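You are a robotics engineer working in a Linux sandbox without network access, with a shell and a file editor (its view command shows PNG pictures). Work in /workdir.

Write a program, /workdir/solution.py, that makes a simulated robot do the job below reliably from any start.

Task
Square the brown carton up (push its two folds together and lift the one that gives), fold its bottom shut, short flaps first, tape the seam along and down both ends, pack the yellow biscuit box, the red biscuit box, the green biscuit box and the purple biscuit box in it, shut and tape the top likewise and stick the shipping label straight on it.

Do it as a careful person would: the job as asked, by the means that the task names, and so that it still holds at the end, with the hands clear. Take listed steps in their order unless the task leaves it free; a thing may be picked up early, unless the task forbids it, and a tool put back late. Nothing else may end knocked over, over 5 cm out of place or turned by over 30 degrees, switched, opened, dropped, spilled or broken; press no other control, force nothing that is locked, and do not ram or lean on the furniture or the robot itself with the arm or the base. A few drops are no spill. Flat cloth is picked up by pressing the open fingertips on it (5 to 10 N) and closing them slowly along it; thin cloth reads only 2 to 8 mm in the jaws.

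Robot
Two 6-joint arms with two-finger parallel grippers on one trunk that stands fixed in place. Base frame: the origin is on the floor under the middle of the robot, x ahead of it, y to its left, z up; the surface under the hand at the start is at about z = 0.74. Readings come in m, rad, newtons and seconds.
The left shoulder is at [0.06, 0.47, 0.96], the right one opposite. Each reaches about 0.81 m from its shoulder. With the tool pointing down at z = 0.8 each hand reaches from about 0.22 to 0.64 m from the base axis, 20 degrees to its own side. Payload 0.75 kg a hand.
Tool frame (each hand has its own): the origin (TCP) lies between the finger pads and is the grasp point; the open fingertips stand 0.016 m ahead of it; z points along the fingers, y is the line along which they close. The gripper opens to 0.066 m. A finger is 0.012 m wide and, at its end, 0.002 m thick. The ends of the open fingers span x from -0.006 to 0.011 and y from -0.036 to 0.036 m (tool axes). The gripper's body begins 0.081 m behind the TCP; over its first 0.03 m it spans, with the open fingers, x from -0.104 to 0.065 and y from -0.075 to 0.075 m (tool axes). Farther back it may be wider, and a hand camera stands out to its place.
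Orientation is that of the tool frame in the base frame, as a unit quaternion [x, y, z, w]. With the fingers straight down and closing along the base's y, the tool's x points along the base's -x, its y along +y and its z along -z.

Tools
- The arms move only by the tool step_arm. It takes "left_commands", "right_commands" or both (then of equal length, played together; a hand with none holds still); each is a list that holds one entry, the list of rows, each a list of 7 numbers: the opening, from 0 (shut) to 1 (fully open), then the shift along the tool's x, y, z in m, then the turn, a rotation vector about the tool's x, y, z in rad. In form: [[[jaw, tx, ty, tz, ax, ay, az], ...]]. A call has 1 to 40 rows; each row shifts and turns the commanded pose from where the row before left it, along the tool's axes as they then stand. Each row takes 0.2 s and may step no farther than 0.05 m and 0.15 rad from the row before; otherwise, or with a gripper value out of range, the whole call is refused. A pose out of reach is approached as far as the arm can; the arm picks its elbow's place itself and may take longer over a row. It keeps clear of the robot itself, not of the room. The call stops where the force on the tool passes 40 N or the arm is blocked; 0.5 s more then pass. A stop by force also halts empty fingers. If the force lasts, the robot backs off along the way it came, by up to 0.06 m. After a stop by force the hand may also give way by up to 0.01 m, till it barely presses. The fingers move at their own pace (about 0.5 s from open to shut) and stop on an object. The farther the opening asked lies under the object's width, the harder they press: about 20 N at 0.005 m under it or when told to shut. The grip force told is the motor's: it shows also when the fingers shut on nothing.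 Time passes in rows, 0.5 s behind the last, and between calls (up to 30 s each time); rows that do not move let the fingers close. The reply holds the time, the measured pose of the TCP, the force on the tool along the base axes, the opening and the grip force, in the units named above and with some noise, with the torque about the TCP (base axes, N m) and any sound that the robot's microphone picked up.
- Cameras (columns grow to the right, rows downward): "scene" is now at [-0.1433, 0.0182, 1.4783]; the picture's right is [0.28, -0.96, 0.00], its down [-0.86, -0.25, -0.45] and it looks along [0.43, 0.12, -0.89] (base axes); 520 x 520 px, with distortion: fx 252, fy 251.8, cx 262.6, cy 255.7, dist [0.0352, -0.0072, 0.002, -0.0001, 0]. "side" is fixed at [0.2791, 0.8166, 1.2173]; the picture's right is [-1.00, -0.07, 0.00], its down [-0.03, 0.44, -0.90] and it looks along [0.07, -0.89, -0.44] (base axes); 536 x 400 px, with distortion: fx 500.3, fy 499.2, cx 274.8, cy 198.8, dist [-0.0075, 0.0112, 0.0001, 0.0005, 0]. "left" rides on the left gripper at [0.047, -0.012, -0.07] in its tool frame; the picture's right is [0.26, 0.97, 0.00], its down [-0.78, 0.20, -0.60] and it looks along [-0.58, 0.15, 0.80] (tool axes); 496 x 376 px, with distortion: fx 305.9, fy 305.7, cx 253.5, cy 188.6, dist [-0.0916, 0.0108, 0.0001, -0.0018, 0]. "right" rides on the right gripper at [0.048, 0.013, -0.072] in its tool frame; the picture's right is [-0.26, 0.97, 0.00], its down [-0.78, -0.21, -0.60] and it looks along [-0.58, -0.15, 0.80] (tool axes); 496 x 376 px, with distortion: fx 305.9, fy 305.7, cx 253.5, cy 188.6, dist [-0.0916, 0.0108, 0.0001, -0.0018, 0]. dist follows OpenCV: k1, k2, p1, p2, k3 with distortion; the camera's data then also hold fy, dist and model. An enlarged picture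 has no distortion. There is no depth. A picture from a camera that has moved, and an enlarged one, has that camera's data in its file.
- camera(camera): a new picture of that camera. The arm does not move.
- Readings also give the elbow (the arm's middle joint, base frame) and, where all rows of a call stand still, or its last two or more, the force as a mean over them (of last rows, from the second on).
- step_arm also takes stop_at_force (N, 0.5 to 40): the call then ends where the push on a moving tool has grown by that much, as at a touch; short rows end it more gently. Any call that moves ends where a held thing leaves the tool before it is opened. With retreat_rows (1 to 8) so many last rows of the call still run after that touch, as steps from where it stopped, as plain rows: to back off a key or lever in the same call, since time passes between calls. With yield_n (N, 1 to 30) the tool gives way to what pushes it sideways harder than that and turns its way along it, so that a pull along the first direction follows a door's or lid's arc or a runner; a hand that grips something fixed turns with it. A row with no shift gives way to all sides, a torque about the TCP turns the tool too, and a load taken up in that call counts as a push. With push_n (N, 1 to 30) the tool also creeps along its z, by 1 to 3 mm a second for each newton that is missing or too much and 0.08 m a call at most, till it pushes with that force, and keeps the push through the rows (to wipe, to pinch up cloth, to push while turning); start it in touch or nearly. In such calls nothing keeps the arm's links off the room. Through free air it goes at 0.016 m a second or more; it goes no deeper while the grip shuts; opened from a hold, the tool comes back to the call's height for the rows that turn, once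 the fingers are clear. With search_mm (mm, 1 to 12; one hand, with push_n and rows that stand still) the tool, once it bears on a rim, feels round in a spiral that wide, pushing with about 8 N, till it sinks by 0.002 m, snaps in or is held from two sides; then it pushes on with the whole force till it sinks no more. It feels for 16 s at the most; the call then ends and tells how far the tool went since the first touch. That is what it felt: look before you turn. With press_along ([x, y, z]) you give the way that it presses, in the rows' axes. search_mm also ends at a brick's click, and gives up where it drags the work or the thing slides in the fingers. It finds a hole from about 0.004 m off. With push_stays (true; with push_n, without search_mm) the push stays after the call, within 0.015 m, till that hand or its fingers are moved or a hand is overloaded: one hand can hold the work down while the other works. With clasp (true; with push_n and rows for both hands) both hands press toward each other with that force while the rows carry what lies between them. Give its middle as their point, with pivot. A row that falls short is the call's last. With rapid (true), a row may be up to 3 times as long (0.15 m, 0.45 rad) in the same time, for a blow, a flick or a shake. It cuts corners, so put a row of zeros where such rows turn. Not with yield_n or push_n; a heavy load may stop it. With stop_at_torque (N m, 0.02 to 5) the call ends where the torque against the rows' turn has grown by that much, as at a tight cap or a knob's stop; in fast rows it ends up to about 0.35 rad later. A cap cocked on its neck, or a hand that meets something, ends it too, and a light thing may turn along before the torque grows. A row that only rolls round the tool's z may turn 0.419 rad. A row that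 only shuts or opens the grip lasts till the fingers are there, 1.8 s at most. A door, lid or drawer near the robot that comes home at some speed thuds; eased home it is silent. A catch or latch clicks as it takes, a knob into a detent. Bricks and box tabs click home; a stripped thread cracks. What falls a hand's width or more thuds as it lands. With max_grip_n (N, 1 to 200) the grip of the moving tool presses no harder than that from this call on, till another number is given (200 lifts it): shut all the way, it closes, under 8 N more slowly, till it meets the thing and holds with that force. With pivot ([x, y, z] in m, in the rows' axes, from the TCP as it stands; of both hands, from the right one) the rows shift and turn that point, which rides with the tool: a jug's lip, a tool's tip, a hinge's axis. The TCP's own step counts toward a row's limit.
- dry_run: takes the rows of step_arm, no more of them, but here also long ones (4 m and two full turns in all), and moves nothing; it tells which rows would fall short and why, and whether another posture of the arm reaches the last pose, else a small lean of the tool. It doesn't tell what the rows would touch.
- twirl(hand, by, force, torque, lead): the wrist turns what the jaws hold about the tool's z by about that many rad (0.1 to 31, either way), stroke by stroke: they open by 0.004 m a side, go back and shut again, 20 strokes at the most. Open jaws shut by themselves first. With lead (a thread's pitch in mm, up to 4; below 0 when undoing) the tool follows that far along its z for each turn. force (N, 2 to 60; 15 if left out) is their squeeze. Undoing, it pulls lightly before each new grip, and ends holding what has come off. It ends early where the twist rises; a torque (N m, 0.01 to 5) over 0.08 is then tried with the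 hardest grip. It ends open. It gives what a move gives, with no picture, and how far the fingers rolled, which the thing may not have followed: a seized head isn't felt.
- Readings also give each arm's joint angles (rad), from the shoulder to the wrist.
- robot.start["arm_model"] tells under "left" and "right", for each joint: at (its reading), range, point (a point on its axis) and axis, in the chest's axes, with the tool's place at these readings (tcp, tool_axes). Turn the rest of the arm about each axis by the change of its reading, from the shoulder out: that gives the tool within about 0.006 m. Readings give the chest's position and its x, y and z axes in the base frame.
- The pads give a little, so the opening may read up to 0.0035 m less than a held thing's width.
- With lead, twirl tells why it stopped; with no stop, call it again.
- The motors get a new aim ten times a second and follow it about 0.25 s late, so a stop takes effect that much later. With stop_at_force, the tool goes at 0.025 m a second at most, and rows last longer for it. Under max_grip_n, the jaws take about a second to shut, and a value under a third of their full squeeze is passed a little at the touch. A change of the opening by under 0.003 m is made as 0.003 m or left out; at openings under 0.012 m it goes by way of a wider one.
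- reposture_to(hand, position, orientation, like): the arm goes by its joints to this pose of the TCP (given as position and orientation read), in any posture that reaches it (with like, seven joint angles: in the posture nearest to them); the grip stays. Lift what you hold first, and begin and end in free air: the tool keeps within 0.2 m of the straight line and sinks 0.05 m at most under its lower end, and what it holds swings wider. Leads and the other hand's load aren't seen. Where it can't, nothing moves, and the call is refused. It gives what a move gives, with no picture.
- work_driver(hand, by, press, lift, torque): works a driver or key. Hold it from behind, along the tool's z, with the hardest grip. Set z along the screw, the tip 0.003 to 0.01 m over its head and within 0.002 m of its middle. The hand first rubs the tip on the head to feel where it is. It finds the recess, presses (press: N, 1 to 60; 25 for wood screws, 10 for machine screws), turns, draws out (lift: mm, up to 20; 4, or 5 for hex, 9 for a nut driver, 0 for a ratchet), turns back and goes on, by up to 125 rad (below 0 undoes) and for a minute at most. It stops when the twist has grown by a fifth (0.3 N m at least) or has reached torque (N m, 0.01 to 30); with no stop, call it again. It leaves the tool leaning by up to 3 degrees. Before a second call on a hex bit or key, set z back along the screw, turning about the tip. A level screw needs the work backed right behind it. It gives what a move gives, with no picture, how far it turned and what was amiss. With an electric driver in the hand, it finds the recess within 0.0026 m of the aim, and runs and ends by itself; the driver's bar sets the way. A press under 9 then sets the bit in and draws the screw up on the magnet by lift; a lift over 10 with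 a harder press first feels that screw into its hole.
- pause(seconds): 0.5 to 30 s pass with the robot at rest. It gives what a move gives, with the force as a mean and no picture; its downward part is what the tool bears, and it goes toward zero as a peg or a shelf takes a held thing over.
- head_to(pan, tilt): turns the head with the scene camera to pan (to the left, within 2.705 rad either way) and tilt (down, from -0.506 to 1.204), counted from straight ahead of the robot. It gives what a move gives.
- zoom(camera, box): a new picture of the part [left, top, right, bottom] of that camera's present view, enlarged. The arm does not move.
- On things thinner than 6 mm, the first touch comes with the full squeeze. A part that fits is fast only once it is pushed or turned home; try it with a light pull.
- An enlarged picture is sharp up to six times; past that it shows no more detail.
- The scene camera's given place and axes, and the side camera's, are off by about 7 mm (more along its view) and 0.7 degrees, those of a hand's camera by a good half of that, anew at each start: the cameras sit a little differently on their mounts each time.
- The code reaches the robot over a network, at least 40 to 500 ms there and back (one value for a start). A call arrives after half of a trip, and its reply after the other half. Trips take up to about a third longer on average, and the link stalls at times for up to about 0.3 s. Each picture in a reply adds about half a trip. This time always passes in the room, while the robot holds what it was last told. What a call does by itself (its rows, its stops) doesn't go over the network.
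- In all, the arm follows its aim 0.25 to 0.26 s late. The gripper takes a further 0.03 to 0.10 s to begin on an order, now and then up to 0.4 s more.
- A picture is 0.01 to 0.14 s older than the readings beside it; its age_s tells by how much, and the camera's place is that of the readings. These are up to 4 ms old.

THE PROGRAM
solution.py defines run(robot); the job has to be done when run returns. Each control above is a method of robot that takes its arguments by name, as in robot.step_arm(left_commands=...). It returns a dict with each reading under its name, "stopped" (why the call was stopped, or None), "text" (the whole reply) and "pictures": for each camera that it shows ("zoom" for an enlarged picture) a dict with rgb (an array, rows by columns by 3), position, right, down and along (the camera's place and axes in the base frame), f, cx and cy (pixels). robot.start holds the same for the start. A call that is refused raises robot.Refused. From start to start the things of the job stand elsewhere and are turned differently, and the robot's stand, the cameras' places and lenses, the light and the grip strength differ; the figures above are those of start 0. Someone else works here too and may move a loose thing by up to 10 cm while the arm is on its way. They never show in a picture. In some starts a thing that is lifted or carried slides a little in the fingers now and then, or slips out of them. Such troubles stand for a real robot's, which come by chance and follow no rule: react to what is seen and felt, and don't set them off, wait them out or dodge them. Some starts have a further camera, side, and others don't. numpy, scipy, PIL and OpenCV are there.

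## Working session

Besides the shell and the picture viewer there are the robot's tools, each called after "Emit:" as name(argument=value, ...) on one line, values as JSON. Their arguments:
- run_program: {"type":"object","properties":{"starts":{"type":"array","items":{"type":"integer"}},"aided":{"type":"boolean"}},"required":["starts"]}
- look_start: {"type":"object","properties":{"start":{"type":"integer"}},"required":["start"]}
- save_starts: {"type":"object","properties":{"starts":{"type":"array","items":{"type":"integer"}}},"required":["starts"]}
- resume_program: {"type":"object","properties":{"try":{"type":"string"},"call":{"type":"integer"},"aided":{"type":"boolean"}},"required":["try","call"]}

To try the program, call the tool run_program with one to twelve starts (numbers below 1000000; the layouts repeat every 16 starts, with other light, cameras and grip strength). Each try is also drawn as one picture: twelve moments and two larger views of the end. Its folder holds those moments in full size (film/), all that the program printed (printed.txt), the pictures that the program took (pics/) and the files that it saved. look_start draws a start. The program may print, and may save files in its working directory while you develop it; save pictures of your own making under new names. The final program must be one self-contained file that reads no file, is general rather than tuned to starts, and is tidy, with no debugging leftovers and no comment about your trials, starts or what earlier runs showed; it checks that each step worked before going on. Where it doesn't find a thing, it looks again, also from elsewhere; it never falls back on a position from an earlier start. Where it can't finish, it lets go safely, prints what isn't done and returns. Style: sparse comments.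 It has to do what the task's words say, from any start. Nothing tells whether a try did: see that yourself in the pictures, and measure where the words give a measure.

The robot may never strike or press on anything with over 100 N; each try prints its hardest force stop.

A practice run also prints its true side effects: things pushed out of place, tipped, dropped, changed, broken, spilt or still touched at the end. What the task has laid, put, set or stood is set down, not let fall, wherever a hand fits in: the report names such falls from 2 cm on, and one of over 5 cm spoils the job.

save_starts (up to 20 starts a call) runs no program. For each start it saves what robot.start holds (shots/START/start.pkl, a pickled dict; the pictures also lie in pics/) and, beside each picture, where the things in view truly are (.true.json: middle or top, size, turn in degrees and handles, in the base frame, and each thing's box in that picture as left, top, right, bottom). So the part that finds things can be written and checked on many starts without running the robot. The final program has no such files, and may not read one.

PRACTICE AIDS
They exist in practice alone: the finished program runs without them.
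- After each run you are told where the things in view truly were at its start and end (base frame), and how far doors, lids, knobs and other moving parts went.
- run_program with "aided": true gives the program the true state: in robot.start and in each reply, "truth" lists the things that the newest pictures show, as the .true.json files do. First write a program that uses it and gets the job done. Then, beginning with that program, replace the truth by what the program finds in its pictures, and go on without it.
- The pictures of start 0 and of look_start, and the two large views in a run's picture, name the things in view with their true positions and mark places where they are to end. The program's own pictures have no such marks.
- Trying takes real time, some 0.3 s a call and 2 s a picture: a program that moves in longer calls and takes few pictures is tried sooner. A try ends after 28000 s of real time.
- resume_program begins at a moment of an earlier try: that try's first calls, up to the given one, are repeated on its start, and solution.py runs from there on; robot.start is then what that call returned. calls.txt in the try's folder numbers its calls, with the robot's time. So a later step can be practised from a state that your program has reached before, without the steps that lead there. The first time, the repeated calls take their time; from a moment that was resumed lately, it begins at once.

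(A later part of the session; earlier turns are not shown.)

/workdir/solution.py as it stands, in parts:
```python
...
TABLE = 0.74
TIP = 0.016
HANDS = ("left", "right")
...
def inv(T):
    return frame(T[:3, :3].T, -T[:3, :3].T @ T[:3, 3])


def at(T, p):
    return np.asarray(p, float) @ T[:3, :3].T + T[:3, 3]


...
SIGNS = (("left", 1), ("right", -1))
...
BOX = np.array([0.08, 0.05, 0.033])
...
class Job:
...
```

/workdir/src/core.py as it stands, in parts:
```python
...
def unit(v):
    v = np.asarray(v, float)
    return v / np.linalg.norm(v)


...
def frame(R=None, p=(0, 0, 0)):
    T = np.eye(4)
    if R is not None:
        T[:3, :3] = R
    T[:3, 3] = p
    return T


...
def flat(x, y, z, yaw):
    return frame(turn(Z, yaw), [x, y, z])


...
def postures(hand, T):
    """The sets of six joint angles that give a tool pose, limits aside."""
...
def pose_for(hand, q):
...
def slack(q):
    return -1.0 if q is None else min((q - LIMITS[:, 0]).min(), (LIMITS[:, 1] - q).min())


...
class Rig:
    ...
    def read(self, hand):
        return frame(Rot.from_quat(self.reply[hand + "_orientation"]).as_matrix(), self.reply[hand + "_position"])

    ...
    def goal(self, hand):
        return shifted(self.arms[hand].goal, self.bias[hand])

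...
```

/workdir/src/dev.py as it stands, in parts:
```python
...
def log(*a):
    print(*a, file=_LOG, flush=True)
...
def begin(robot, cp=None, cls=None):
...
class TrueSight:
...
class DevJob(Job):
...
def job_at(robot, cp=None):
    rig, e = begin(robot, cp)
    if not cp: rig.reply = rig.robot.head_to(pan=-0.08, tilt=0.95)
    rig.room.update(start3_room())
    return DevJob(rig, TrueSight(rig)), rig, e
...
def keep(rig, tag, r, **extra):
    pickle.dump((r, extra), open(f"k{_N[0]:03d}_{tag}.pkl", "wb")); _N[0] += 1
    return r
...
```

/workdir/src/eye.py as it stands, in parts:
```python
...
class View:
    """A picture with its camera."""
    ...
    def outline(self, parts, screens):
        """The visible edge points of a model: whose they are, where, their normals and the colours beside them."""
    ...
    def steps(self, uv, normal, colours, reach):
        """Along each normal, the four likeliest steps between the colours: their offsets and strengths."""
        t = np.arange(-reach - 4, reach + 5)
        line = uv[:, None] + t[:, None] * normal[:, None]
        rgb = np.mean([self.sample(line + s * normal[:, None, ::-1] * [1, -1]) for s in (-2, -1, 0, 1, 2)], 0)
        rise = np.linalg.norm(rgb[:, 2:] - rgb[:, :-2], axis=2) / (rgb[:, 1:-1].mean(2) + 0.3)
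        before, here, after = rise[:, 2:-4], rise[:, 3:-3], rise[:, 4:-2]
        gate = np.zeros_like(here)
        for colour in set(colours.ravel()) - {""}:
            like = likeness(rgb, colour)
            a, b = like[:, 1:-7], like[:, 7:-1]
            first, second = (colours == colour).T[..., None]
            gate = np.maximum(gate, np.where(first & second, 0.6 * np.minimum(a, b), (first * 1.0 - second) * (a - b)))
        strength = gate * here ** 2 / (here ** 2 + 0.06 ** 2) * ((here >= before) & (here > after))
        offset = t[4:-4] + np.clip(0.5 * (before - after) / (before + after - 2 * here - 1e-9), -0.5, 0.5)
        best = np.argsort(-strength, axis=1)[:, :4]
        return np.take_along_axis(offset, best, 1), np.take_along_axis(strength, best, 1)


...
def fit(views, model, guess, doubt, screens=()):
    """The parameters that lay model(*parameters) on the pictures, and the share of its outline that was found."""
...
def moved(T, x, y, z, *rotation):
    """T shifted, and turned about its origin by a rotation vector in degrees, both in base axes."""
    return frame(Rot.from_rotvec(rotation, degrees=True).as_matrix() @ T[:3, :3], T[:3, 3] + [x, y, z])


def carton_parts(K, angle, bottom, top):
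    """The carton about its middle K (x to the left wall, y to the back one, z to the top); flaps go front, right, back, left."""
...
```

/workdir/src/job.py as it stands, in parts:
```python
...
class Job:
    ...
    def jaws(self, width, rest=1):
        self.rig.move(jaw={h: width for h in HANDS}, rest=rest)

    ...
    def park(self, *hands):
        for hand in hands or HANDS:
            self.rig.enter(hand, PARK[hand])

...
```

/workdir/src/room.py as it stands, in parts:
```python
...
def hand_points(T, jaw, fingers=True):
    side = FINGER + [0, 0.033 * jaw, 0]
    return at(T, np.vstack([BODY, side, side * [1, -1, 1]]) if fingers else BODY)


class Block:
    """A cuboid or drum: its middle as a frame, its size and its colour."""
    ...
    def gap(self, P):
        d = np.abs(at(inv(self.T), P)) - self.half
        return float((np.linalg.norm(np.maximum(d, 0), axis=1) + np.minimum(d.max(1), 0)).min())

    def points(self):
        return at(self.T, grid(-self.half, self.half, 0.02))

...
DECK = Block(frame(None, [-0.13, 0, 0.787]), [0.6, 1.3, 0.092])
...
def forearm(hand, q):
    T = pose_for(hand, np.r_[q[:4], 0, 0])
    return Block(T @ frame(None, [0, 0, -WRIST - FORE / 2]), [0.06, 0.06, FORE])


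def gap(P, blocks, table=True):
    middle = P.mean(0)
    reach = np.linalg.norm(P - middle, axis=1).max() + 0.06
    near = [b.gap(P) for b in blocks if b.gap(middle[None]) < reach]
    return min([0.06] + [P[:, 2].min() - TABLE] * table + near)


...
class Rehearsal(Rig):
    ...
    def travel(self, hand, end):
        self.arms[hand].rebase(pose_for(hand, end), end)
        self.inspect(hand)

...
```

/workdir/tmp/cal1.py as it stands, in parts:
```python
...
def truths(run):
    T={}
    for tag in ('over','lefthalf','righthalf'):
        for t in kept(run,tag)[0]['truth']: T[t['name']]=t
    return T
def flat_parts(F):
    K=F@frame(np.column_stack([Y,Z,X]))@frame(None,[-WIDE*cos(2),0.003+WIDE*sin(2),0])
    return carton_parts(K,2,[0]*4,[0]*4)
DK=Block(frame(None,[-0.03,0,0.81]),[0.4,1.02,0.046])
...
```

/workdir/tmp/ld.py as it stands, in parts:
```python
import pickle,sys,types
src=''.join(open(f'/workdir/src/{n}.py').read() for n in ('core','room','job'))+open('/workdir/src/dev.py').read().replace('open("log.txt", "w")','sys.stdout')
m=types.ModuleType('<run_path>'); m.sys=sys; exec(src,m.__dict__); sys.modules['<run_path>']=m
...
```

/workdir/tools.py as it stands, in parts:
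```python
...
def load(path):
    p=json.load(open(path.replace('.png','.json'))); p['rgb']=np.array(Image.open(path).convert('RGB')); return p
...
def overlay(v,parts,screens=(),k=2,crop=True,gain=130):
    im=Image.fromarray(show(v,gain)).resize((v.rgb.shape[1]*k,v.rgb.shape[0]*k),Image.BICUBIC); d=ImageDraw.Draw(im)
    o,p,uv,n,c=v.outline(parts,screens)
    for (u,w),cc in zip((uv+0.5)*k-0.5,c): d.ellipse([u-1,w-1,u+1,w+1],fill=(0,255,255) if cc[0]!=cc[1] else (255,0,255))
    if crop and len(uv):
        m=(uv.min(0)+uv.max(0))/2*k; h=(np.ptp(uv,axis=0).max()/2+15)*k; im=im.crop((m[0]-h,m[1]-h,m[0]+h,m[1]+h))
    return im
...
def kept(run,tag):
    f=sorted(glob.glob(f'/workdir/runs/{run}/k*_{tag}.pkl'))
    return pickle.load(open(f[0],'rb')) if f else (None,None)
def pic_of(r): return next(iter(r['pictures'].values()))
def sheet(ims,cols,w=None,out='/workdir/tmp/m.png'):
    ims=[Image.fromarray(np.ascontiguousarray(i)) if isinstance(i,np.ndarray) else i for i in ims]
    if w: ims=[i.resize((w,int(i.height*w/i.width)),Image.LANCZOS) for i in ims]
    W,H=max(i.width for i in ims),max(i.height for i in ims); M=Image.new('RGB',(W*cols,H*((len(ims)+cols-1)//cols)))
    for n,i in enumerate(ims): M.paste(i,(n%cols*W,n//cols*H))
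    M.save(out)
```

View /workdir/tmp/m.png

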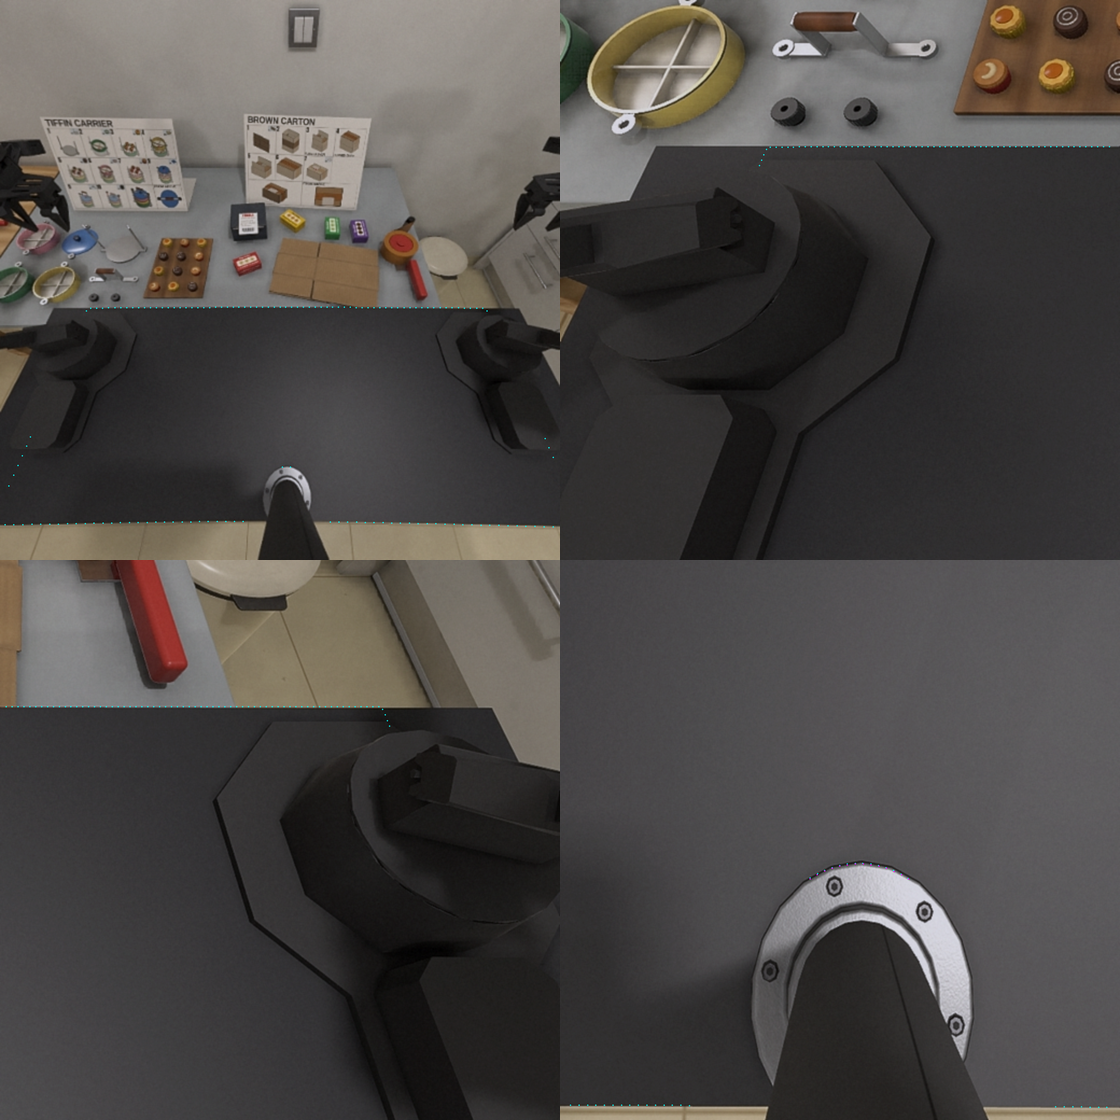

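```bash
cd /workdir && cat > tmp/cal2.py <<'E'
__name__='x'; exec(open('tmp/cal1.py').read())
FIX=pickle.load(open('tmp/fix1.pkl','rb'))
def deck(front,back,left,right,mx,mr,top=0.833):
    return [Block(frame(None,[(front+back)/2,(left+right)/2,top-.005]),[front-back,left-right,.01],'dark'),Block(frame(None,[mx,0,top+.003]),[2*mr,2*mr,.006],'white',True)]
SCR=[Block(frame(None,[-0.01,s*.52,.88]),[.2,.2,.09]) for s in (1,-1)]+[Block(frame(None,[-.2,0,1.0]),[.04,.04,.33])]
ims=[]; XS=[]
for s in FIX:
    run=f'080_start{s}'; fix,g=FIX[s]
    views=[View(pic_of(kept(run,t)[0]),fix,g) for t in ('full_scene','basel','baser','mast','over')]
    x,q=fit(views,deck,[.176,-.24,.61,-.61,-.2,.037],[.01,.03,.02,.02,.01,.005],SCR); print(s,x,round(q,2)); XS.append(x)
x=np.median(XS,0); print(x)
x[2]=(x[2]-x[3])/2; x[3]=-x[2]; PARTS=deck(*x)
def objerr(run,fix,g):
    T=truths(run); views=[View(pic_of(kept(run,t)[0]),fix,g) for t in ('lefthalf','righthalf')]; E=[]
    for n,t in T.items():
        if n.endswith('biscuit box'):
            p,q=fit(views,lambda x,y,w:[Block(flat(x,y,TABLE+.0165,w),BOX,n.split()[0])],[*t['centre'][:2],t['yaw']],[.008,.008,4],[DK]); E.append(1000*(p[:2]-t['centre'][:2]))
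    c=T.get('brown carton')
    if c: p,q=fit(views,lambda x,y,w:flat_parts(flat(x,y,TABLE,w)),[*c['centre'][:2],c['yaw']+90],[.008,.008,3],[DK]); E.append(1000*(p[:2]-c['centre'][:2]))
    return np.round(E,1)
for s in FIX:
    run=f'080_start{s}'; g=FIX[s][1]
    views=[View(pic_of(kept(run,t)[0]),grey=g) for t in ('full_scene','basel','baser','mast','over')]
    E=frame(None,views[0].eye)
    def model(*p):
        M=moved(E,*p)@inv(E); return [Block(M@b.T,2*b.half,b.colour,b.drum) for b in PARTS]
    p,q=fit(views,model,[0]*6,[.007]*3+[.7]*3,SCR); fix=inv(views[0].T)@inv(moved(E,*p)@inv(E))@views[0].T
    print(s,p,round(q,2),*objerr(run,fix,g))
E
python3 tmp/cal2.py
```

```text
0 [ 0.176  -0.2409  0.604  -0.6021 -0.2067  0.0419] 0.72
1 [ 0.1769 -0.2405  0.6036 -0.5999 -0.2042  0.0408] 0.69
2 [ 0.1773 -0.2418  0.6066 -0.6031 -0.2076  0.0439] 0.88
4 [ 0.177  -0.2397  0.604  -0.602  -0.2052  0.0421] 0.82
5 [ 0.175  -0.2403  0.6005 -0.6019 -0.2086  0.0449] 0.87
6 [ 0.1774 -0.2395  0.6041 -0.6022 -0.2045  0.0415] 0.76
8 [ 0.1766 -0.2384  0.6007 -0.6    -0.2038  0.0412] 0.81
10 [ 0.1774 -0.2393  0.603  -0.6022 -0.2048  0.0425] 0.84
[ 0.177  -0.24    0.6038 -0.602  -0.205   0.042 ]
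0 [-0.0014 -0.0034  0.0043 -0.2626  0.3277 -0.1758] 0.87 [-1.6  0.6] [-1.9  0.7] [-2.3  1.3] [-1.2  1.6] [0.5 0.6]
1 [ 0.0082  0.0019  0.0066 -0.187   0.2692  0.1275] 0.87 [1.  1.4] [2.3 0.4] [1.5 0.8] [2.3 0.7] [ 2.5 -0.3]
2 [ 0.0111 -0.0086  0.0042  0.0216  0.3189 -0.1141] 0.87 [3.  0.3] [0.8 0.4] [ 3.1 -0. ] [2.9 0.1] [1.8 0.3]
4 [-0.0039 -0.0043  0.0087  0.7072 -0.0999  0.3813] 0.92 [-0.2  0.6] [0.1 0.9] [0.2 0.8] [0.3 0.4] [ 0.8 -0. ]
5 [ 0.0017  0.0057 -0.0043 -0.1926  0.4707  0.5821] 0.9 [1.2 0.5] [0.9 0.2] [ 1.3 -0.3] [1.2 0.2] [3.5 1. ]
6 [-0.0042 -0.0006  0.01   -0.3929  0.5295 -0.5461] 0.92 [-1.7  0.5] [-2.4  0.8] [-1.3  1.1] [-1.3  1.4] [-0.8  0.8]
8 [-0.0023 -0.0016  0.0062 -0.1369  0.5764  0.0897] 0.91 [0.4 1. ] [0.8 0.9] [1.  0.5] [ 1.1 -0.2] [ 2.3 -0.3]
10 [ 0.0016  0.0043  0.0098  0.5224  0.0975 -0.1016] 0.85 [2.4 0.3] [2.8 1.1] [1.7 0.7] [ 2.8 -1.5] [ 1.4 -0.4]
```

```bash
cd /workdir && python3 - <<'E'
s=open('src/eye.py').read()
s=s.replace('''        rise = np.linalg.norm(rgb[:, 2:] - rgb[:, :-2], axis=2) / (rgb[:, 1:-1].mean(2) + 0.3)
''','''        rise = np.linalg.norm(rgb[:, 2:] - rgb[:, :-2], axis=2)
''').replace('(here ** 2 + 0.06 ** 2)','(here ** 2 + 0.06 ** 2)')
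open('src/eye.py','w').write(s)
E
python3 tmp/cal1.py >/dev/null; python3 tmp/cal2.py | tail -9
cat > tmp/cal3.py <<'E'
__name__='x'; exec(open('tmp/cal1.py').read())
FIX=pickle.load(open('tmp/fix1.pkl','rb')); ims=[]
for s in FIX:
    run=f'080_start{s}'; T=truths(run)
    parts=[Block(flat(*t['centre'][:2],TABLE+.0165,t['yaw']),BOX,n.split()[0]) for n,t in T.items() if n.endswith('biscuit box')]
    c=T.get('brown carton')
    if c: parts+=flat_parts(flat(*c['centre'][:2],TABLE,c['yaw']+90))
    t=T['shipping label']; parts.append(Block(flat(*t['centre'],t['yaw']),[.06,.09,.0004],'white'))
    for h in HANDS:
      out=[]
      pics=[pic_of(kept(run,f'p{n}_{h}')[0]) for n in (0,1,5)]
      c=np.concatenate([p['rgb'].reshape(-1,3) for p in pics]).astype(float); ch=np.log(c[:,[0,2]]+1)-np.log(c[:,[1]]+1); g=np.median(c[(np.abs(ch).max(1)<0.22)&(c[:,1]>70)],0)
      for n,pic in zip((0,1,5),pics):
        st=kept(run,f'p{n}_{h}')[1]['state']; v=View(pic,grey=g)
        tool=frame(Rot.from_quat(st[h+'_orientation']).as_matrix(),st[h+'_position']); E=frame(None,at(tool,[0,0,TIP]))
        def model(*p):
            M=inv(moved(E,*p)@inv(E)); return [Block(M@b.T,2*b.half,b.colour) for b in parts]
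        scr=[Block(tool@frame(None,[0.003,sg*(.012+st[h+'_opening']/2),-.025]),[.03,.024,.08]) for sg in(1,-1)]
        x,q=fit([v],model,[0]*6,[.007]*3+[2.5]*3,scr); x,q=fit([v],model,x,[.005]*3+[1.5]*3,scr)
        out.append(f"{str((1000*x[:3]).round().astype(int)):14s}{str(x[3:].round(1)):17s}{q:.2f}")
        if s==2 and n<5: ims.append(overlay(v,model(*x),scr,crop=False))
      print(s,h[0],*out,sep=' | ')
sheet(ims,2,600)
E
python3 tmp/cal3.py
```

```text
[ 0.1771 -0.2405  0.6041 -0.602  -0.2064  0.0424]
0 [ 0.0003 -0.0024  0.0046 -0.3084  0.449  -0.1937] 0.88 [-0.9  0.6] [-1.4  0.6] [-1.5  1. ] [-0.8  1.2] [0.8 0.3]
1 [ 0.0096  0.0026  0.0065 -0.2159  0.3485  0.1159] 0.89 [1.4 1.3] [ 2.7 -0. ] [1.7 0.4] [2.9 0.3] [ 2.8 -0.6]
2 [ 0.0125 -0.0078  0.0042 -0.0118  0.4048 -0.129 ] 0.88 [3.6 0. ] [1.2 0.2] [ 3.6 -0.6] [ 3.3 -0.5] [ 2.5 -0.2]
4 [-0.0023 -0.004   0.0089  0.6893  0.008   0.3748] 0.93 [0.1 0.7] [0.9 0.6] [1.  0.5] [ 1.1 -0.3] [ 1.4 -0.3]
5 [ 0.0013  0.0054 -0.0047 -0.1822  0.4124  0.5883] 0.9 [0.8 0.7] [0.8 0.7] [ 0.8 -0.1] [0.8 0.4] [3.3 1. ]
6 [-0.002   0.0001  0.0104 -0.4214  0.6858 -0.5586] 0.94 [-0.6  0.5] [-1.3  0.7] [-0.1  0.9] [-0.2  0.8] [0.1 0.5]
8 [-0.0014 -0.0013  0.0062 -0.1476  0.6353  0.0881] 0.92 [0.5 0.9] [1.1 0.7] [1.2 0.2] [ 1.5 -0.5] [ 2.5 -0.4]
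10 [ 0.002   0.0049  0.0097  0.4909  0.1153 -0.1113] 0.86 [2.4 0.1] [3.2 1.1] [1.7 0.7] [ 2.8 -1.7] [ 1.8 -0.4]
0 | l | [-8  7  9]    [-0.8  0.5 -1. ] 0.80 | [-9  5  8]    [-0.4  2.1 -1. ] 0.92 | [-5  7 12]    [-1.   0.2 -0.8] 0.87
0 | r | [1 3 0]       [-1.5 -1.3  1.8] 0.79 | [2 2 1]       [-1.8 -2.2  2.4] 0.97 | [-4  1 -9]    [-1.7 -3.7  1.8] 0.86
1 | l | [ 0  4 -2]    [-1.2  0.9  3.9] 0.69 | [-2  2  0]    [-1.3  0.3  4.2] 0.94 | [ 2  2 -1]    [-0.6  1.9  4.4] 0.80
1 | r | [-5 -4  2]    [ 1.7  0.2 -1.7] 0.83 | [-1 -1  2]    [ 1.2  1.9 -1.2] 0.85 | [-2 -2  1]    [ 1.7 -0.5 -1.9] 0.90
2 | l | [-4  8 -6]    [ 1.5  1.1 -0.4] 0.70 | [-1  9 -6]    [ 1.2  2.6 -0.1] 0.84 | [-3  5  3]    [ 1.1  3.4 -0.7] 0.81
2 | r | [  7   7 -11] [ 1.  -0.5 -0.2] 0.54 | [ 8  4 -8]    [1.2 0.3 0.3]    0.73 | [ 6  8 -9]    [ 0.7 -0.6 -0.8] 0.80
4 | l | [ -7 -11   4] [-1.1 -2.5  0.3] 0.87 | [ -5 -12   3] [-2.  -1.6 -0.2] 0.94 | [-2 -7  5]    [-0.3 -1.3  0.9] 0.83
4 | r | [-4 -3 -5]    [-2.5 -0.8 -1.1] 0.88 | [-2 -6 -1]    [-1.6 -1.1 -1.5] 0.95 | [-4 -5 -3]    [-1.5  0.9 -0. ] 0.82
5 | l | [-2  8  3]    [-3.5  3.3  6.3] 0.61 | [-2  9 -4]    [-4.8  2.9  5.2] 0.96 | [-1  4  4]    [-3.7  2.5  7.3] 0.95
5 | r | [-1 -7 -2]    [-1.6 -1.9  3.8] 0.74 | [ 4 -1  0]    [-2.9 -2.3  2.6] 0.82 | [-2 -3 -9]    [-2.5 -2.3  3.8] 0.82
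6 | l | [-5 -1 -2]    [-0.5  0.6  3.9] 0.79 | [-6 -3 -1]    [-1.  -0.3  4.5] 0.81 | [-4 -1 -2]    [0.4 1.2 3.9]    0.74
6 | r | [-4  3  0]    [-1.4 -2.3 -0.9] 0.77 | [2 4 2]       [-1.  -1.8 -1. ] 0.89 | [-1  7 -3]    [-2.4 -1.3 -0.9] 0.90
8 | l | [-4  4  2]    [-2.2  1.4  2.6] 0.73 | [-5  6 -1]    [-2.9  2.   1.8] 0.68 | [0 3 4]       [-1.6  1.3  3.2] 0.69
8 | r | [-1  4 -3]    [-0.9 -0.2  0.4] 0.64 | [ 7 -2 -7]    [-0.6  0.1  2.1] 0.88 | [ 3  1 -9]    [ 0.3 -1.3  2. ] 0.83
10 | l | [-4 -3  2]    [ 0.2 -1.2 -2.1] 0.70 | [-4 -5  1]    [ 0.4 -2.4 -1.8] 0.88 | [-5 -1 -4]    [ 1.1 -2.2 -2.1] 0.69
10 | r | [ 1  4 -5]    [ 2.7 -0.4  1.7] 0.69 | [ 1 -1 -7]    [2.5 0.1 2.8]    0.81 | [ 4  4 -3]    [ 2.9 -1.2  1.1] 0.84
```

View /workdir/tmp/m.png

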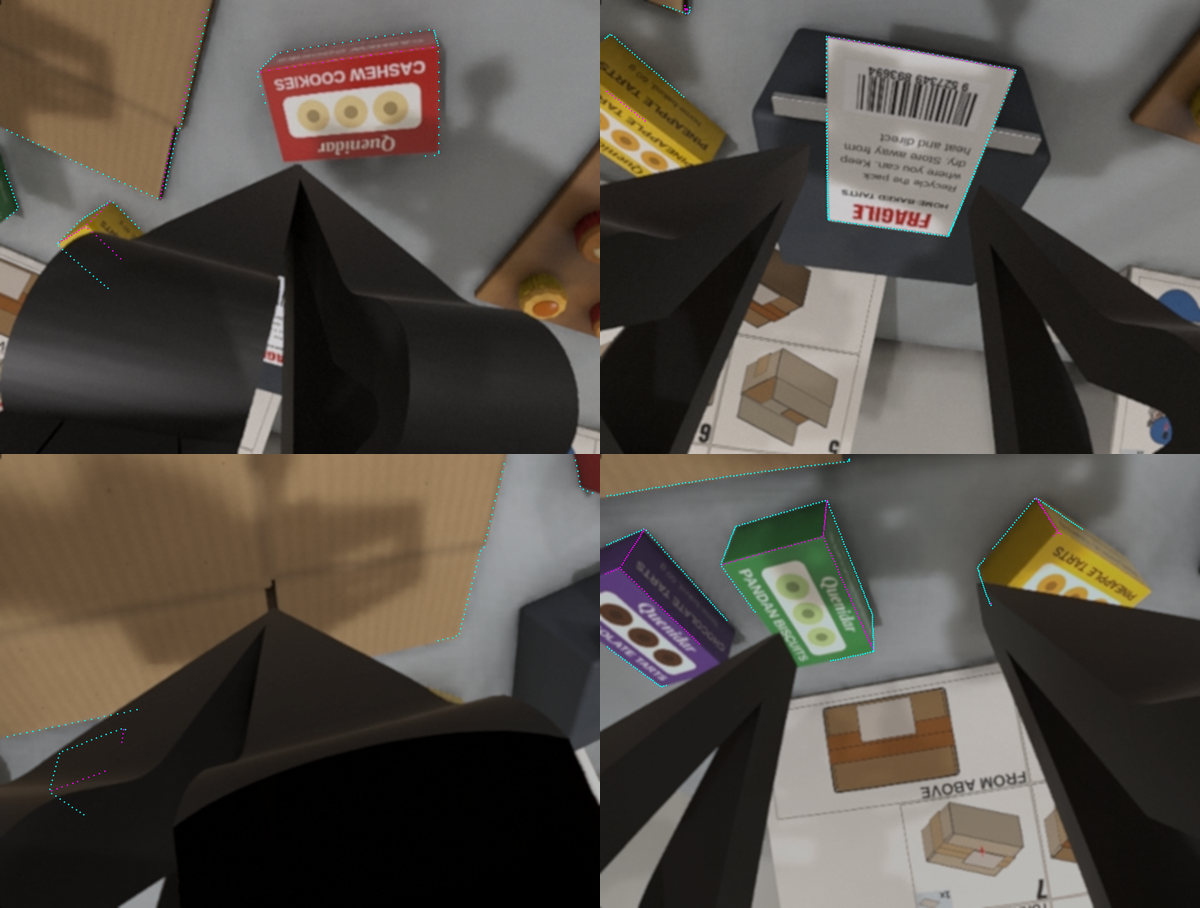

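```bash
cd /workdir
sed -i 's#src/room.py $(ls src/sight.py#src/room.py src/eye.py $(ls src/sight.py#' B && sed -i "s/('core','room','job'))/('core','room','eye','sight','job') if __import__('os').path.exists(f'\/workdir\/src\/{n}.py'))/" tmp/ld.py
cat > src/exp.py <<'E'
def go(robot):
    rig, e = begin(robot) if robot else (job_at(None)[1], None); j = DevJob(rig, TrueSight(rig)) if robot else Job(rig, None)
    rig.room = {"deck": DECK, "things": Block(flat(0.45, 0, 0.78, 0), [0.55, 1.4, 0.08]), "board": Block(flat(0.7, 0, 0.9, 0), [0.2, 1.4, 0.36]), "tiffin": Block(flat(0.42, 0.75, 0.8, 0), [0.3, 0.5, 0.14])}
    if robot:
        rig.reply = rig.robot.head_to(pan=0.0, tilt=1.0)
    j.jaws(1.0, rest=0); j.park()
    rng = np.random.default_rng(1)
    for h, s in SIGNS:
        mount = inv(frame(Rot.from_quat(rig.robot.start[h + "_orientation"]).as_matrix(), rig.robot.start[h + "_position"])) @ View(rig.robot.start["pictures"][h]).T
        ray = unit(mount[:3, :3] @ [0, -0.25, 1]); qs = []
        while len(qs) < 26:
            R = Rot.random(random_state=rng).as_matrix(); d = R @ ray
            if d[2] > -0.33 or (len(qs) < 10 and (R[2, 0] > -0.5)): continue
            T = frame(R, np.array([0.43, -0.04 + s * 0.04, 0.75]) + rng.normal(size=3) * [0.02, 0.04, 0] - d * rng.uniform(0.2, 0.38) - R @ mount[:3, 3])
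            if gap(hand_points(T, 1), rig.room.values()) < 0.035: continue
            ok = [q for q in postures(h, T) if slack(q) > 0.15 and abs(q[4]) > 0.25 and abs(q[3]) < 1.9 and gap(forearm(h, q).points(), rig.room.values()) > 0.03]
            if ok: qs.append(ok[0])
        while qs:
            q = qs.pop(int(np.argmin([np.abs(q - rig.arms[h].q).max() for q in qs])))
            rig.travel(h, q); rig.go(h, rig.goal(h), rest=2)
            if robot: keep(rig, h, rig.robot.camera(camera=h), state={k: v for k, v in rig.reply.items() if k not in ("pictures", "truth")}, cmd=rig.arms[h].cmd)
            else: print(h, q.round(1))
        j.park(h)
E
./B | tail -30
```

```text
left [0.6 0.3 2.  1.2 0.5 2.2]
left [ 1.4  1.   0.5 -0.6  1.7  1.7]
left [ 1.4 -0.   2.5 -1.6  0.5  2.6]
right [ 0.4  0.1  1.7  0.1  1.4 -0.7]
right [ 0.7 -0.2  2.2  0.1  0.8 -0.8]
right [ 0.1  0.1  2.   0.6  1.2 -1.7]
right [ 0.6  0.2  1.5 -0.   1.2 -2.2]
right [ 1.   0.6  1.1 -0.6  1.4 -2. ]
right [ 1.3  0.6  1.1 -0.7  1.6 -1.5]
right [ 0.7  0.8  0.8 -0.2  1.6 -2.6]
right [ 0.1  0.4  1.7  0.7  1.2 -2.3]
right [ 0.5 -0.2  2.7  1.6  0.5 -1.5]
right [ 0.6 -0.3  2.6  1.   0.4 -1.1]
right [0.  0.3 1.8 1.  1.4 0.3]
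right [0.3 0.5 1.6 0.9 1.2 1. ]
right [0.3 0.4 1.6 0.9 1.2 1.1]
right [0.9 0.3 1.6 0.1 0.9 1.8]
right [ 1.1  0.6  1.3 -0.3  1.2  1.9]
right [ 1.6  0.8  1.2 -0.7  1.5  2. ]
right [ 1.5  0.8  1.  -0.6  1.6  2. ]
right [ 1.2  0.9  0.8 -0.5  1.7  2. ]
right [ 1.4  0.4  1.7 -0.7  1.1  1.8]
right [ 1.3  0.2  1.9 -0.7  1.   1.9]
right [ 1.3  0.2  2.  -0.7  0.9  1.5]
right [ 1.3 -0.1  2.4 -1.1  0.6  1.5]
right [ 0.7  0.1  2.4 -1.  -0.4  2.7]
right [ 1.2  0.1  2.2 -0.9  0.7 -0.1]
right [ 1.1 -0.2  2.3 -1.1  0.7 -1.5]
right [ 0.8  0.2  2.  -0.5  0.4 -1.8]
dry ok
```

Emit:
run_program(starts=[0,2,4,5], aided=true)

```text
start 0: the program ran to its end; ended at 240 s after 162 calls; force stops 0; side effects: none; picture: runs/081_start0/film.png
truly, at the start (base frame, m): brown carton middle [0.251, 0.016, 0.742], turned -102.0 degrees; yellow biscuit box middle [0.527, 0.162, 0.756], turned 110.0 degrees; brown carton inside top [0.212, 0.024, 0.811], turned -102.0 degrees; red biscuit box middle [0.4, 0.151, 0.756], turned 57.0 degrees; green biscuit box middle [0.523, 0.033, 0.756], turned -115.0 degrees; purple biscuit box middle [0.419, -0.078, 0.756], turned 0.0 degrees; shipping label middle [0.362, 0.313, 0.815], turned -91.0 degrees; label feeder middle [0.4, 0.312, 0.777], turned -91.0 degrees; brown carton back top flap middle [0.302, -0.133, 0.75], turned to 0.0 degrees (shut 90.0, open 0.0); brown carton back wall middle [0.224, -0.116, 0.75], turned to 178.0 degrees (shut 90.0, open 0.0); brown carton front top flap middle [0.33, 0.0, 0.742], turned to 0.0 degrees (shut 90.0, open 0.0); brown carton left top flap middle [0.332, 0.032, 0.748], turned to 0.0 degrees (shut 90.0, open 0.0); brown carton left wall middle [0.258, 0.048, 0.748], turned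 to 2.0 degrees (shut 90.0, open 0.0); cashew cookie middle [0.349, 0.437, 0.759], turned 51.0 degrees; cashew cookie middle [0.291, 0.437, 0.759], turned 4.0 degrees; baked pineapple tart middle [0.407, 0.437, 0.759], turned -43.0 degrees
truly, at the end (base frame, m): brown carton middle [0.251, 0.016, 0.742], turned -102.0 degrees; yellow biscuit box middle [0.527, 0.162, 0.756], turned 110.0 degrees; brown carton inside top [0.212, 0.024, 0.811], turned -102.0 degrees; red biscuit box middle [0.4, 0.151, 0.756], turned 57.0 degrees; green biscuit box middle [0.523, 0.033, 0.756], turned -115.0 degrees; purple biscuit box middle [0.419, -0.078, 0.756], turned 0.0 degrees; shipping label middle [0.362, 0.313, 0.815], turned -91.0 degrees; chocolate tart middle [0.291, 0.495, 0.759], turned -43.0 degrees; baked pineapple tart middle [0.233, 0.495, 0.759], turned 4.0 degrees; baked pineapple tart middle [0.291, 0.553, 0.759], turned 51.0 degrees; cashew cookie middle [0.291, 0.437, 0.759], turned 4.0 degrees; cashew cookie middle [0.233, 0.553, 0.759], turned -90.0 degrees; chocolate tart middle [0.233, 0.437, 0.759], turned -90.0 degrees; chocolate tart middle [0.349, 0.495, 0.759], turned 51.0 degrees; chocolate tart middle [0.349, 0.553, 0.759], turned 4.0 degrees; cashew cookie middle [0.349, 0.437, 0.759], turned 51.0 degrees
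truly, parts that move: brown carton back top flap turns from 90 (shut) to 0 (open) degrees: 0 at the start, 0 to 0 on the way, 0 at the end; brown carton back wall turns from 90 (shut) to 0 (open) degrees: 178 at the start, 178 to 178 on the way, 178 at the end; brown carton front top flap turns from 90 (shut) to 0 (open) degrees: 0 at the start, 0 to 0 on the way, 0 at the end; brown carton left top flap turns from 90 (shut) to 0 (open) degrees: 0 at the start, 0 to 0 on the way, 0 at the end; brown carton left wall turns from 90 (shut) to 0 (open) degrees: 2 at the start, 2 to 2 on the way, 2 at the end; brown carton left bottom flap turns from 90 (shut) to 0 (open) degrees: 0 at the start, 0 to 0 on the way, 0 at the end; brown carton front bottom flap turns from 90 (shut) to 0 (open) degrees: 0 at the start, 0 to 0 on the way, 0 at the end; brown carton back bottom flap turns from 90 (shut) to 0 (open) degrees: 0 at the start, 0 to 0 on the way, 0 at the end

start 2: the program ran to its end; ended at 244 s after 162 calls; force stops 0; side effects: none; picture: runs/081_start2/film.png
truly, at the start (base frame, m): brown carton middle [0.364, -0.065, 0.742], turned -101.0 degrees; yellow biscuit box middle [0.561, -0.026, 0.756], turned -134.0 degrees; brown carton inside top [0.325, -0.057, 0.811], turned -101.0 degrees; red biscuit box middle [0.371, 0.125, 0.756], turned -65.0 degrees; green biscuit box middle [0.526, -0.167, 0.756], turned -2.0 degrees; purple biscuit box middle [0.511, -0.259, 0.756], turned 1.0 degrees; shipping label middle [0.496, 0.124, 0.815], turned -85.0 degrees; brown carton left bottom flap middle [0.296, -0.018, 0.748], turned to 0.0 degrees (shut 90.0, open 0.0); cashew cookie middle [0.341, 0.287, 0.759], turned 4.0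 degrees; chocolate tart middle [0.283, 0.287, 0.759], turned -90.0 degrees; brown carton left wall middle [0.37, -0.033, 0.748], turned to 2.0 degrees (shut 90.0, open 0.0); cashew cookie middle [0.399, 0.287, 0.759], turned 51.0 degrees; label feeder middle [0.533, 0.127, 0.777], turned -85.0 degrees; brown carton back wall middle [0.338, -0.197, 0.75], turned to 178.0 degrees (shut 90.0, open 0.0); brown carton back bottom flap middle [0.259, -0.181, 0.75], turned to 0.0 degrees (shut 90.0, open 0.0); brown carton front bottom flap middle [0.285, -0.049, 0.742], turned to 0.0 degrees (shut 90.0, open 0.0)
truly, at the end (base frame, m): brown carton middle [0.364, -0.065, 0.742], turned -101.0 degrees; yellow biscuit box middle [0.561, -0.026, 0.756], turned -134.0 degrees; brown carton inside top [0.325, -0.057, 0.811], turned -101.0 degrees; red biscuit box middle [0.371, 0.125, 0.756], turned -65.0 degrees; green biscuit box middle [0.526, -0.167, 0.756], turned -2.0 degrees; purple biscuit box middle [0.511, -0.259, 0.756], turned 1.0 degrees; shipping label middle [0.496, 0.124, 0.815], turned -85.0 degrees; tiffin handle middle [0.32, 0.545, 0.769], turned -90.0 degrees; black thumb nut middle [0.25, 0.513, 0.749], turned -90.0 degrees; cashew cookie middle [0.283, 0.403, 0.759], turned -90.0 degrees; baked pineapple tart middle [0.341, 0.403, 0.759], turned 51.0 degrees; baked pineapple tart middle [0.283, 0.345, 0.759], turned 4.0 degrees; chocolate tart middle [0.399, 0.403, 0.759], turned 4.0 degrees; chocolate tart middle [0.341, 0.345, 0.759], turned -43.0 degrees; red tape gun middle [0.391, -0.385, 0.769], turned 0.0 degrees; tiffin carrier base middle [0.44, 0.55, 0.803], turned -90.0 degrees
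truly, parts that move: brown carton left bottom flap turns from 90 (shut) to 0 (open) degrees: 0 at the start, 0 to 0 on the way, 0 at the end; brown carton left wall turns from 90 (shut) to 0 (open) degrees: 2 at the start, 2 to 2 on the way, 2 at the end; brown carton back wall turns from 90 (shut) to 0 (open) degrees: 178 at the start, 178 to 178 on the way, 178 at the end; brown carton back bottom flap turns from 90 (shut) to 0 (open) degrees: 0 at the start, 0 to 0 on the way, 0 at the end; brown carton front bottom flap turns from 90 (shut) to 0 (open) degrees: 0 at the start, 0 to 0 on the way, 0 at the end; brown carton right wall turns from 90 (shut) to 0 (open) degrees: 2 at the start, 2 to 2 on the way, 2 at the end; brown carton right bottom flap turns from 90 (shut) to 0 (open) degrees: -0 at the start, -0 to -0 on the way, -0 at the end; brown carton back top flap turns from 90 (shut) to 0 (open) degrees: 0 at the start, 0 to 0 on the way, 0 at the end

start 4: the program ran to its end; ended at 281 s after 162 calls; force stops 0; side effects: none; picture: runs/081_start4/film.png
truly, at the start (base frame, m): brown carton middle [0.38, -0.048, 0.742], turned -90.0 degrees; yellow biscuit box middle [0.381, 0.138, 0.756], turned 106.0 degrees; brown carton inside top [0.34, -0.048, 0.811], turned -90.0 degrees; red biscuit box middle [0.577, -0.03, 0.756], turned 4.0 degrees; green biscuit box middle [0.578, -0.138, 0.756], turned 176.0 degrees; purple biscuit box middle [0.565, -0.239, 0.756], turned -2.0 degrees; shipping label middle [0.483, 0.15, 0.815], turned -90.0 degrees; red tape gun middle [0.434, -0.377, 0.769], turned 0.0 degrees; brown carton back top flap middle [0.46, -0.182, 0.75], turned to 0.0 degrees (shut 90.0, open 0.0);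 brown carton back wall middle [0.38, -0.182, 0.75], turned to 178.0 degrees (shut 90.0, open 0.0); brown carton back bottom flap middle [0.3, -0.182, 0.75], turned to 0.0 degrees (shut 90.0, open 0.0); chocolate tart middle [0.333, 0.287, 0.759], turned -90.0 degrees; cashew cookie middle [0.391, 0.287, 0.759], turned 4.0 degrees; brown carton left bottom flap middle [0.304, -0.015, 0.748], turned to 0.0 degrees (shut 90.0, open 0.0); label feeder middle [0.521, 0.15, 0.777], turned -90.0 degrees; brown carton left wall middle [0.38, -0.015, 0.748], turned to 2.0 degrees (shut 90.0, open 0.0)
truly, at the end (base frame, m): brown carton middle [0.38, -0.048, 0.742], turned -90.0 degrees; yellow biscuit box middle [0.381, 0.138, 0.756], turned 106.0 degrees; brown carton inside top [0.34, -0.048, 0.811], turned -90.0 degrees; red biscuit box middle [0.577, -0.03, 0.756], turned 4.0 degrees; green biscuit box middle [0.578, -0.138, 0.756], turned 176.0 degrees; purple biscuit box middle [0.565, -0.239, 0.756], turned -2.0 degrees; shipping label middle [0.483, 0.15, 0.815], turned -90.0 degrees; tiffin handle middle [0.37, 0.545, 0.769], turned -90.0 degrees; black thumb nut middle [0.3, 0.513, 0.749], turned -90.0 degrees; cashew cookie middle [0.333, 0.403, 0.759], turned -90.0 degrees; baked pineapple tart middle [0.391, 0.403, 0.759], turned 51.0 degrees; baked pineapple tart middle [0.333, 0.345, 0.759], turned 4.0 degrees; chocolate tart middle [0.391, 0.345, 0.759], turned -43.0 degrees; chocolate tart middle [0.449, 0.403, 0.759], turned 4.0 degrees; red tape gun middle [0.434, -0.377, 0.769], turned 0.0 degrees; chocolate tart middle [0.333, 0.287, 0.759], turned -90.0 degrees
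truly, parts that move: brown carton back top flap turns from 90 (shut) to 0 (open) degrees: 0 at the start, 0 to 0 on the way, 0 at the end; brown carton back wall turns from 90 (shut) to 0 (open) degrees: 178 at the start, 178 to 178 on the way, 178 at the end; brown carton back bottom flap turns from 90 (shut) to 0 (open) degrees: 0 at the start, 0 to 0 on the way, 0 at the end; brown carton left bottom flap turns from 90 (shut) to 0 (open) degrees: 0 at the start, 0 to 0 on the way, 0 at the end; brown carton left wall turns from 90 (shut) to 0 (open) degrees: 2 at the start, 2 to 2 on the way, 2 at the end; brown carton front top flap turns from 90 (shut) to 0 (open) degrees: 0 at the start, 0 to 0 on the way, 0 at the end; brown carton front bottom flap turns from 90 (shut) to 0 (open) degrees: 0 at the start, 0 to 0 on the way, 0 at the end; brown carton left top flap turns from 90 (shut) to 0 (open) degrees: 0 at the start, 0 to 0 on the way, 0 at the end

start 5: the program ran to its end; ended at 311 s after 162 calls; force stops 0; side effects: none; picture: runs/081_start5/film.png
truly, at the start (base frame, m): brown carton middle [0.33, -0.098, 0.742], turned -90.0 degrees; yellow biscuit box middle [0.515, -0.037, 0.756], turned 2.0 degrees; brown carton inside top [0.29, -0.098, 0.811], turned -90.0 degrees; red biscuit box middle [0.515, -0.121, 0.756], turned -1.0 degrees; green biscuit box middle [0.515, -0.205, 0.756], turned 1.0 degrees; purple biscuit box middle [0.498, -0.303, 0.756], turned 60.0 degrees; shipping label middle [0.433, 0.1, 0.815], turned -90.0 degrees; brown carton back wall middle [0.33, -0.232, 0.75], turned to 178.0 degrees (shut 90.0, open 0.0); brown carton back top flap middle [0.41, -0.232, 0.75], turned to 0.0 degrees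 (shut 90.0, open 0.0); brown carton back bottom flap middle [0.25, -0.232, 0.75], turned to 0.0 degrees (shut 90.0, open 0.0); brown carton left bottom flap middle [0.254, -0.065, 0.748], turned to 0.0 degrees (shut 90.0, open 0.0); brown carton left wall middle [0.33, -0.065, 0.748], turned to 2.0 degrees (shut 90.0, open 0.0); red tape gun middle [0.383, -0.427, 0.769], turned 0.0 degrees; brown carton front top flap middle [0.41, -0.098, 0.742], turned to 0.0 degrees (shut 90.0, open 0.0); label feeder middle [0.471, 0.1, 0.777], turned -90.0 degrees; brown carton front bottom flap middle [0.25, -0.098, 0.742], turned to 0.0 degrees (shut 90.0, open 0.0)
truly, at the end (base frame, m): brown carton middle [0.33, -0.098, 0.742], turned -90.0 degrees; yellow biscuit box middle [0.515, -0.037, 0.756], turned 2.0 degrees; brown carton inside top [0.29, -0.098, 0.811], turned -90.0 degrees; red biscuit box middle [0.515, -0.121, 0.756], turned -1.0 degrees; green biscuit box middle [0.515, -0.205, 0.756], turned 1.0 degrees; purple biscuit box middle [0.498, -0.303, 0.756], turned 60.0 degrees; shipping label middle [0.433, 0.1, 0.815], turned -90.0 degrees; tiffin handle middle [0.32, 0.495, 0.769], turned -90.0 degrees; black thumb nut middle [0.25, 0.463, 0.749], turned -90.0 degrees; cashew cookie middle [0.283, 0.353, 0.759], turned -90.0 degrees; red tape gun middle [0.383, -0.427, 0.769], turned 0.0 degrees; baked pineapple tart middle [0.341, 0.353, 0.759], turned 51.0 degrees; yellow tiffin tier middle [0.295, 0.65, 0.755], turned 0.0 degrees; tiffin carrier base middle [0.44, 0.5, 0.803], turned -90.0 degrees; chocolate tart middle [0.399, 0.353, 0.759], turned 4.0 degrees; baked pineapple tart middle [0.283, 0.295, 0.759], turned 4.0 degrees
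truly, parts that move: brown carton back wall turns from 90 (shut) to 0 (open) degrees: 178 at the start, 178 to 178 on the way, 178 at the end; brown carton back top flap turns from 90 (shut) to 0 (open) degrees: 0 at the start, 0 to 0 on the way, 0 at the end; brown carton back bottom flap turns from 90 (shut) to 0 (open) degrees: 0 at the start, 0 to 0 on the way, 0 at the end; brown carton left bottom flap turns from 90 (shut) to 0 (open) degrees: 0 at the start, 0 to 0 on the way, 0 at the end; brown carton left wall turns from 90 (shut) to 0 (open) degrees: 2 at the start, 2 to 2 on the way, 2 at the end; brown carton front top flap turns from 90 (shut) to 0 (open) degrees: 0 at the start, 0 to 0 on the way, 0 at the end; brown carton front bottom flap turns from 90 (shut) to 0 (open) degrees: 0 at the start, 0 to 0 on the way, 0 at the end; brown carton left top flap turns from 90 (shut) to 0 (open) degrees: 0 at the start, 0 to 0 on the way, 0 at the end
```

```bash
cd /workdir && cat > tmp/cal4.py <<'E'
__name__='x'; exec(open('tmp/cal1.py').read())
from multiprocessing import Pool
def scene_parts(s):
    T=truths(f'080_start{s}')
    parts=[Block(flat(*t['centre'][:2],TABLE+.0165,t['yaw']),BOX,n.split()[0]) for n,t in T.items() if n.endswith('biscuit box')]
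    c=T.get('brown carton'); parts+=flat_parts(flat(*c['centre'][:2],TABLE,c['yaw']+90))
    t=T['shipping label']; parts.append(Block(flat(*t['centre'],t['yaw']),[.06,.09,.0004],'white'))
    return parts,Block(flat(*t['centre'][:2],.777,t['yaw']+90)@frame(None,[.038,0,0]),[.12,.118,.074])
def one(s,h):
    parts,fd=scene_parts(s); D=[pickle.load(open(f,'rb')) for f in sorted(glob.glob(f'runs/081_start{s}/k*_{h}.pkl'))]
    c=np.concatenate([pic_of(r)['rgb'][::4,::4].reshape(-1,3) for r,_ in D]).astype(float); ch=np.log(c[:,[0,2]]+1)-np.log(c[:,[1]]+1); g=np.median(c[(np.abs(ch).max(1)<0.22)&(c[:,1]>70)],0)
    out=[]
    for r,e in D:
        st=r; v=View(pic_of(r),grey=g)
        tool=frame(Rot.from_quat(st[h+'_orientation']).as_matrix(),st[h+'_position']); E=frame(None,at(tool,[0,0,TIP]))
        def model(*p):
            M=inv(moved(E,*p)@inv(E)); return [Block(M@b.T,2*b.half,b.colour) for b in parts+[fd]]
        scr=[Block(tool@frame(None,[0.003,sg*(.012+st[h+'_opening']/2),-.025]),[.03,.024,.08]) for sg in(1,-1)]+[DK]
        x,q=fit([v],model,[0]*6,[.007]*3+[2.5]*3,scr); x,q=fit([v],model,x,[.01]*3+[2]*3,scr)
        out.append(dict(tool=tool,q=np.delete(st[h+'_joint angles'],2),told=v.T,true=moved(E,*x)@inv(E)@v.T,x=x,qual=q,n=len(v.outline(model(*x),scr)[0]),cmd=e['cmd'],grey=g))
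    return out
keys=[(s,h) for s in (0,2,4,5) for h in HANDS]
R={k:one(*k) for k in keys}; pickle.dump(R,open('tmp/hand.pkl','wb'))
for k in keys: print(k,np.round([d['qual'] for d in R[k]],1))
for d in R[5,'left']: print(d['q'].round(1),(1000*d['x'][:3]).round(),d['x'][3:].round(1),round(d['qual'],2),d['n'], (1000*(pose_for('left',d['q'])[:3,3]-d['tool'][:3,3])).round(1))
E
nproc; time python3 tmp/cal4.py
```

```text
2Traceback (most recent call last):
  File "/workdir/tmp/cal4.py", line 23, in <module>
    R={k:one(*k) for k in keys}; pickle.dump(R,open('tmp/hand.pkl','wb'))
         ~~~^^^^
  File "/workdir/tmp/cal4.py", line 15, in one
    tool=frame(Rot.from_quat(st[h+'_orientation']).as_matrix(),st[h+'_position']); E=frame(None,at(tool,[0,0,TIP]))
                             ~~^^^^^^^^^^^^^^^^^^
KeyError: 'left_orientation'

real	0m1.108s
user	0m1.112s
sys	0m0.163s
```

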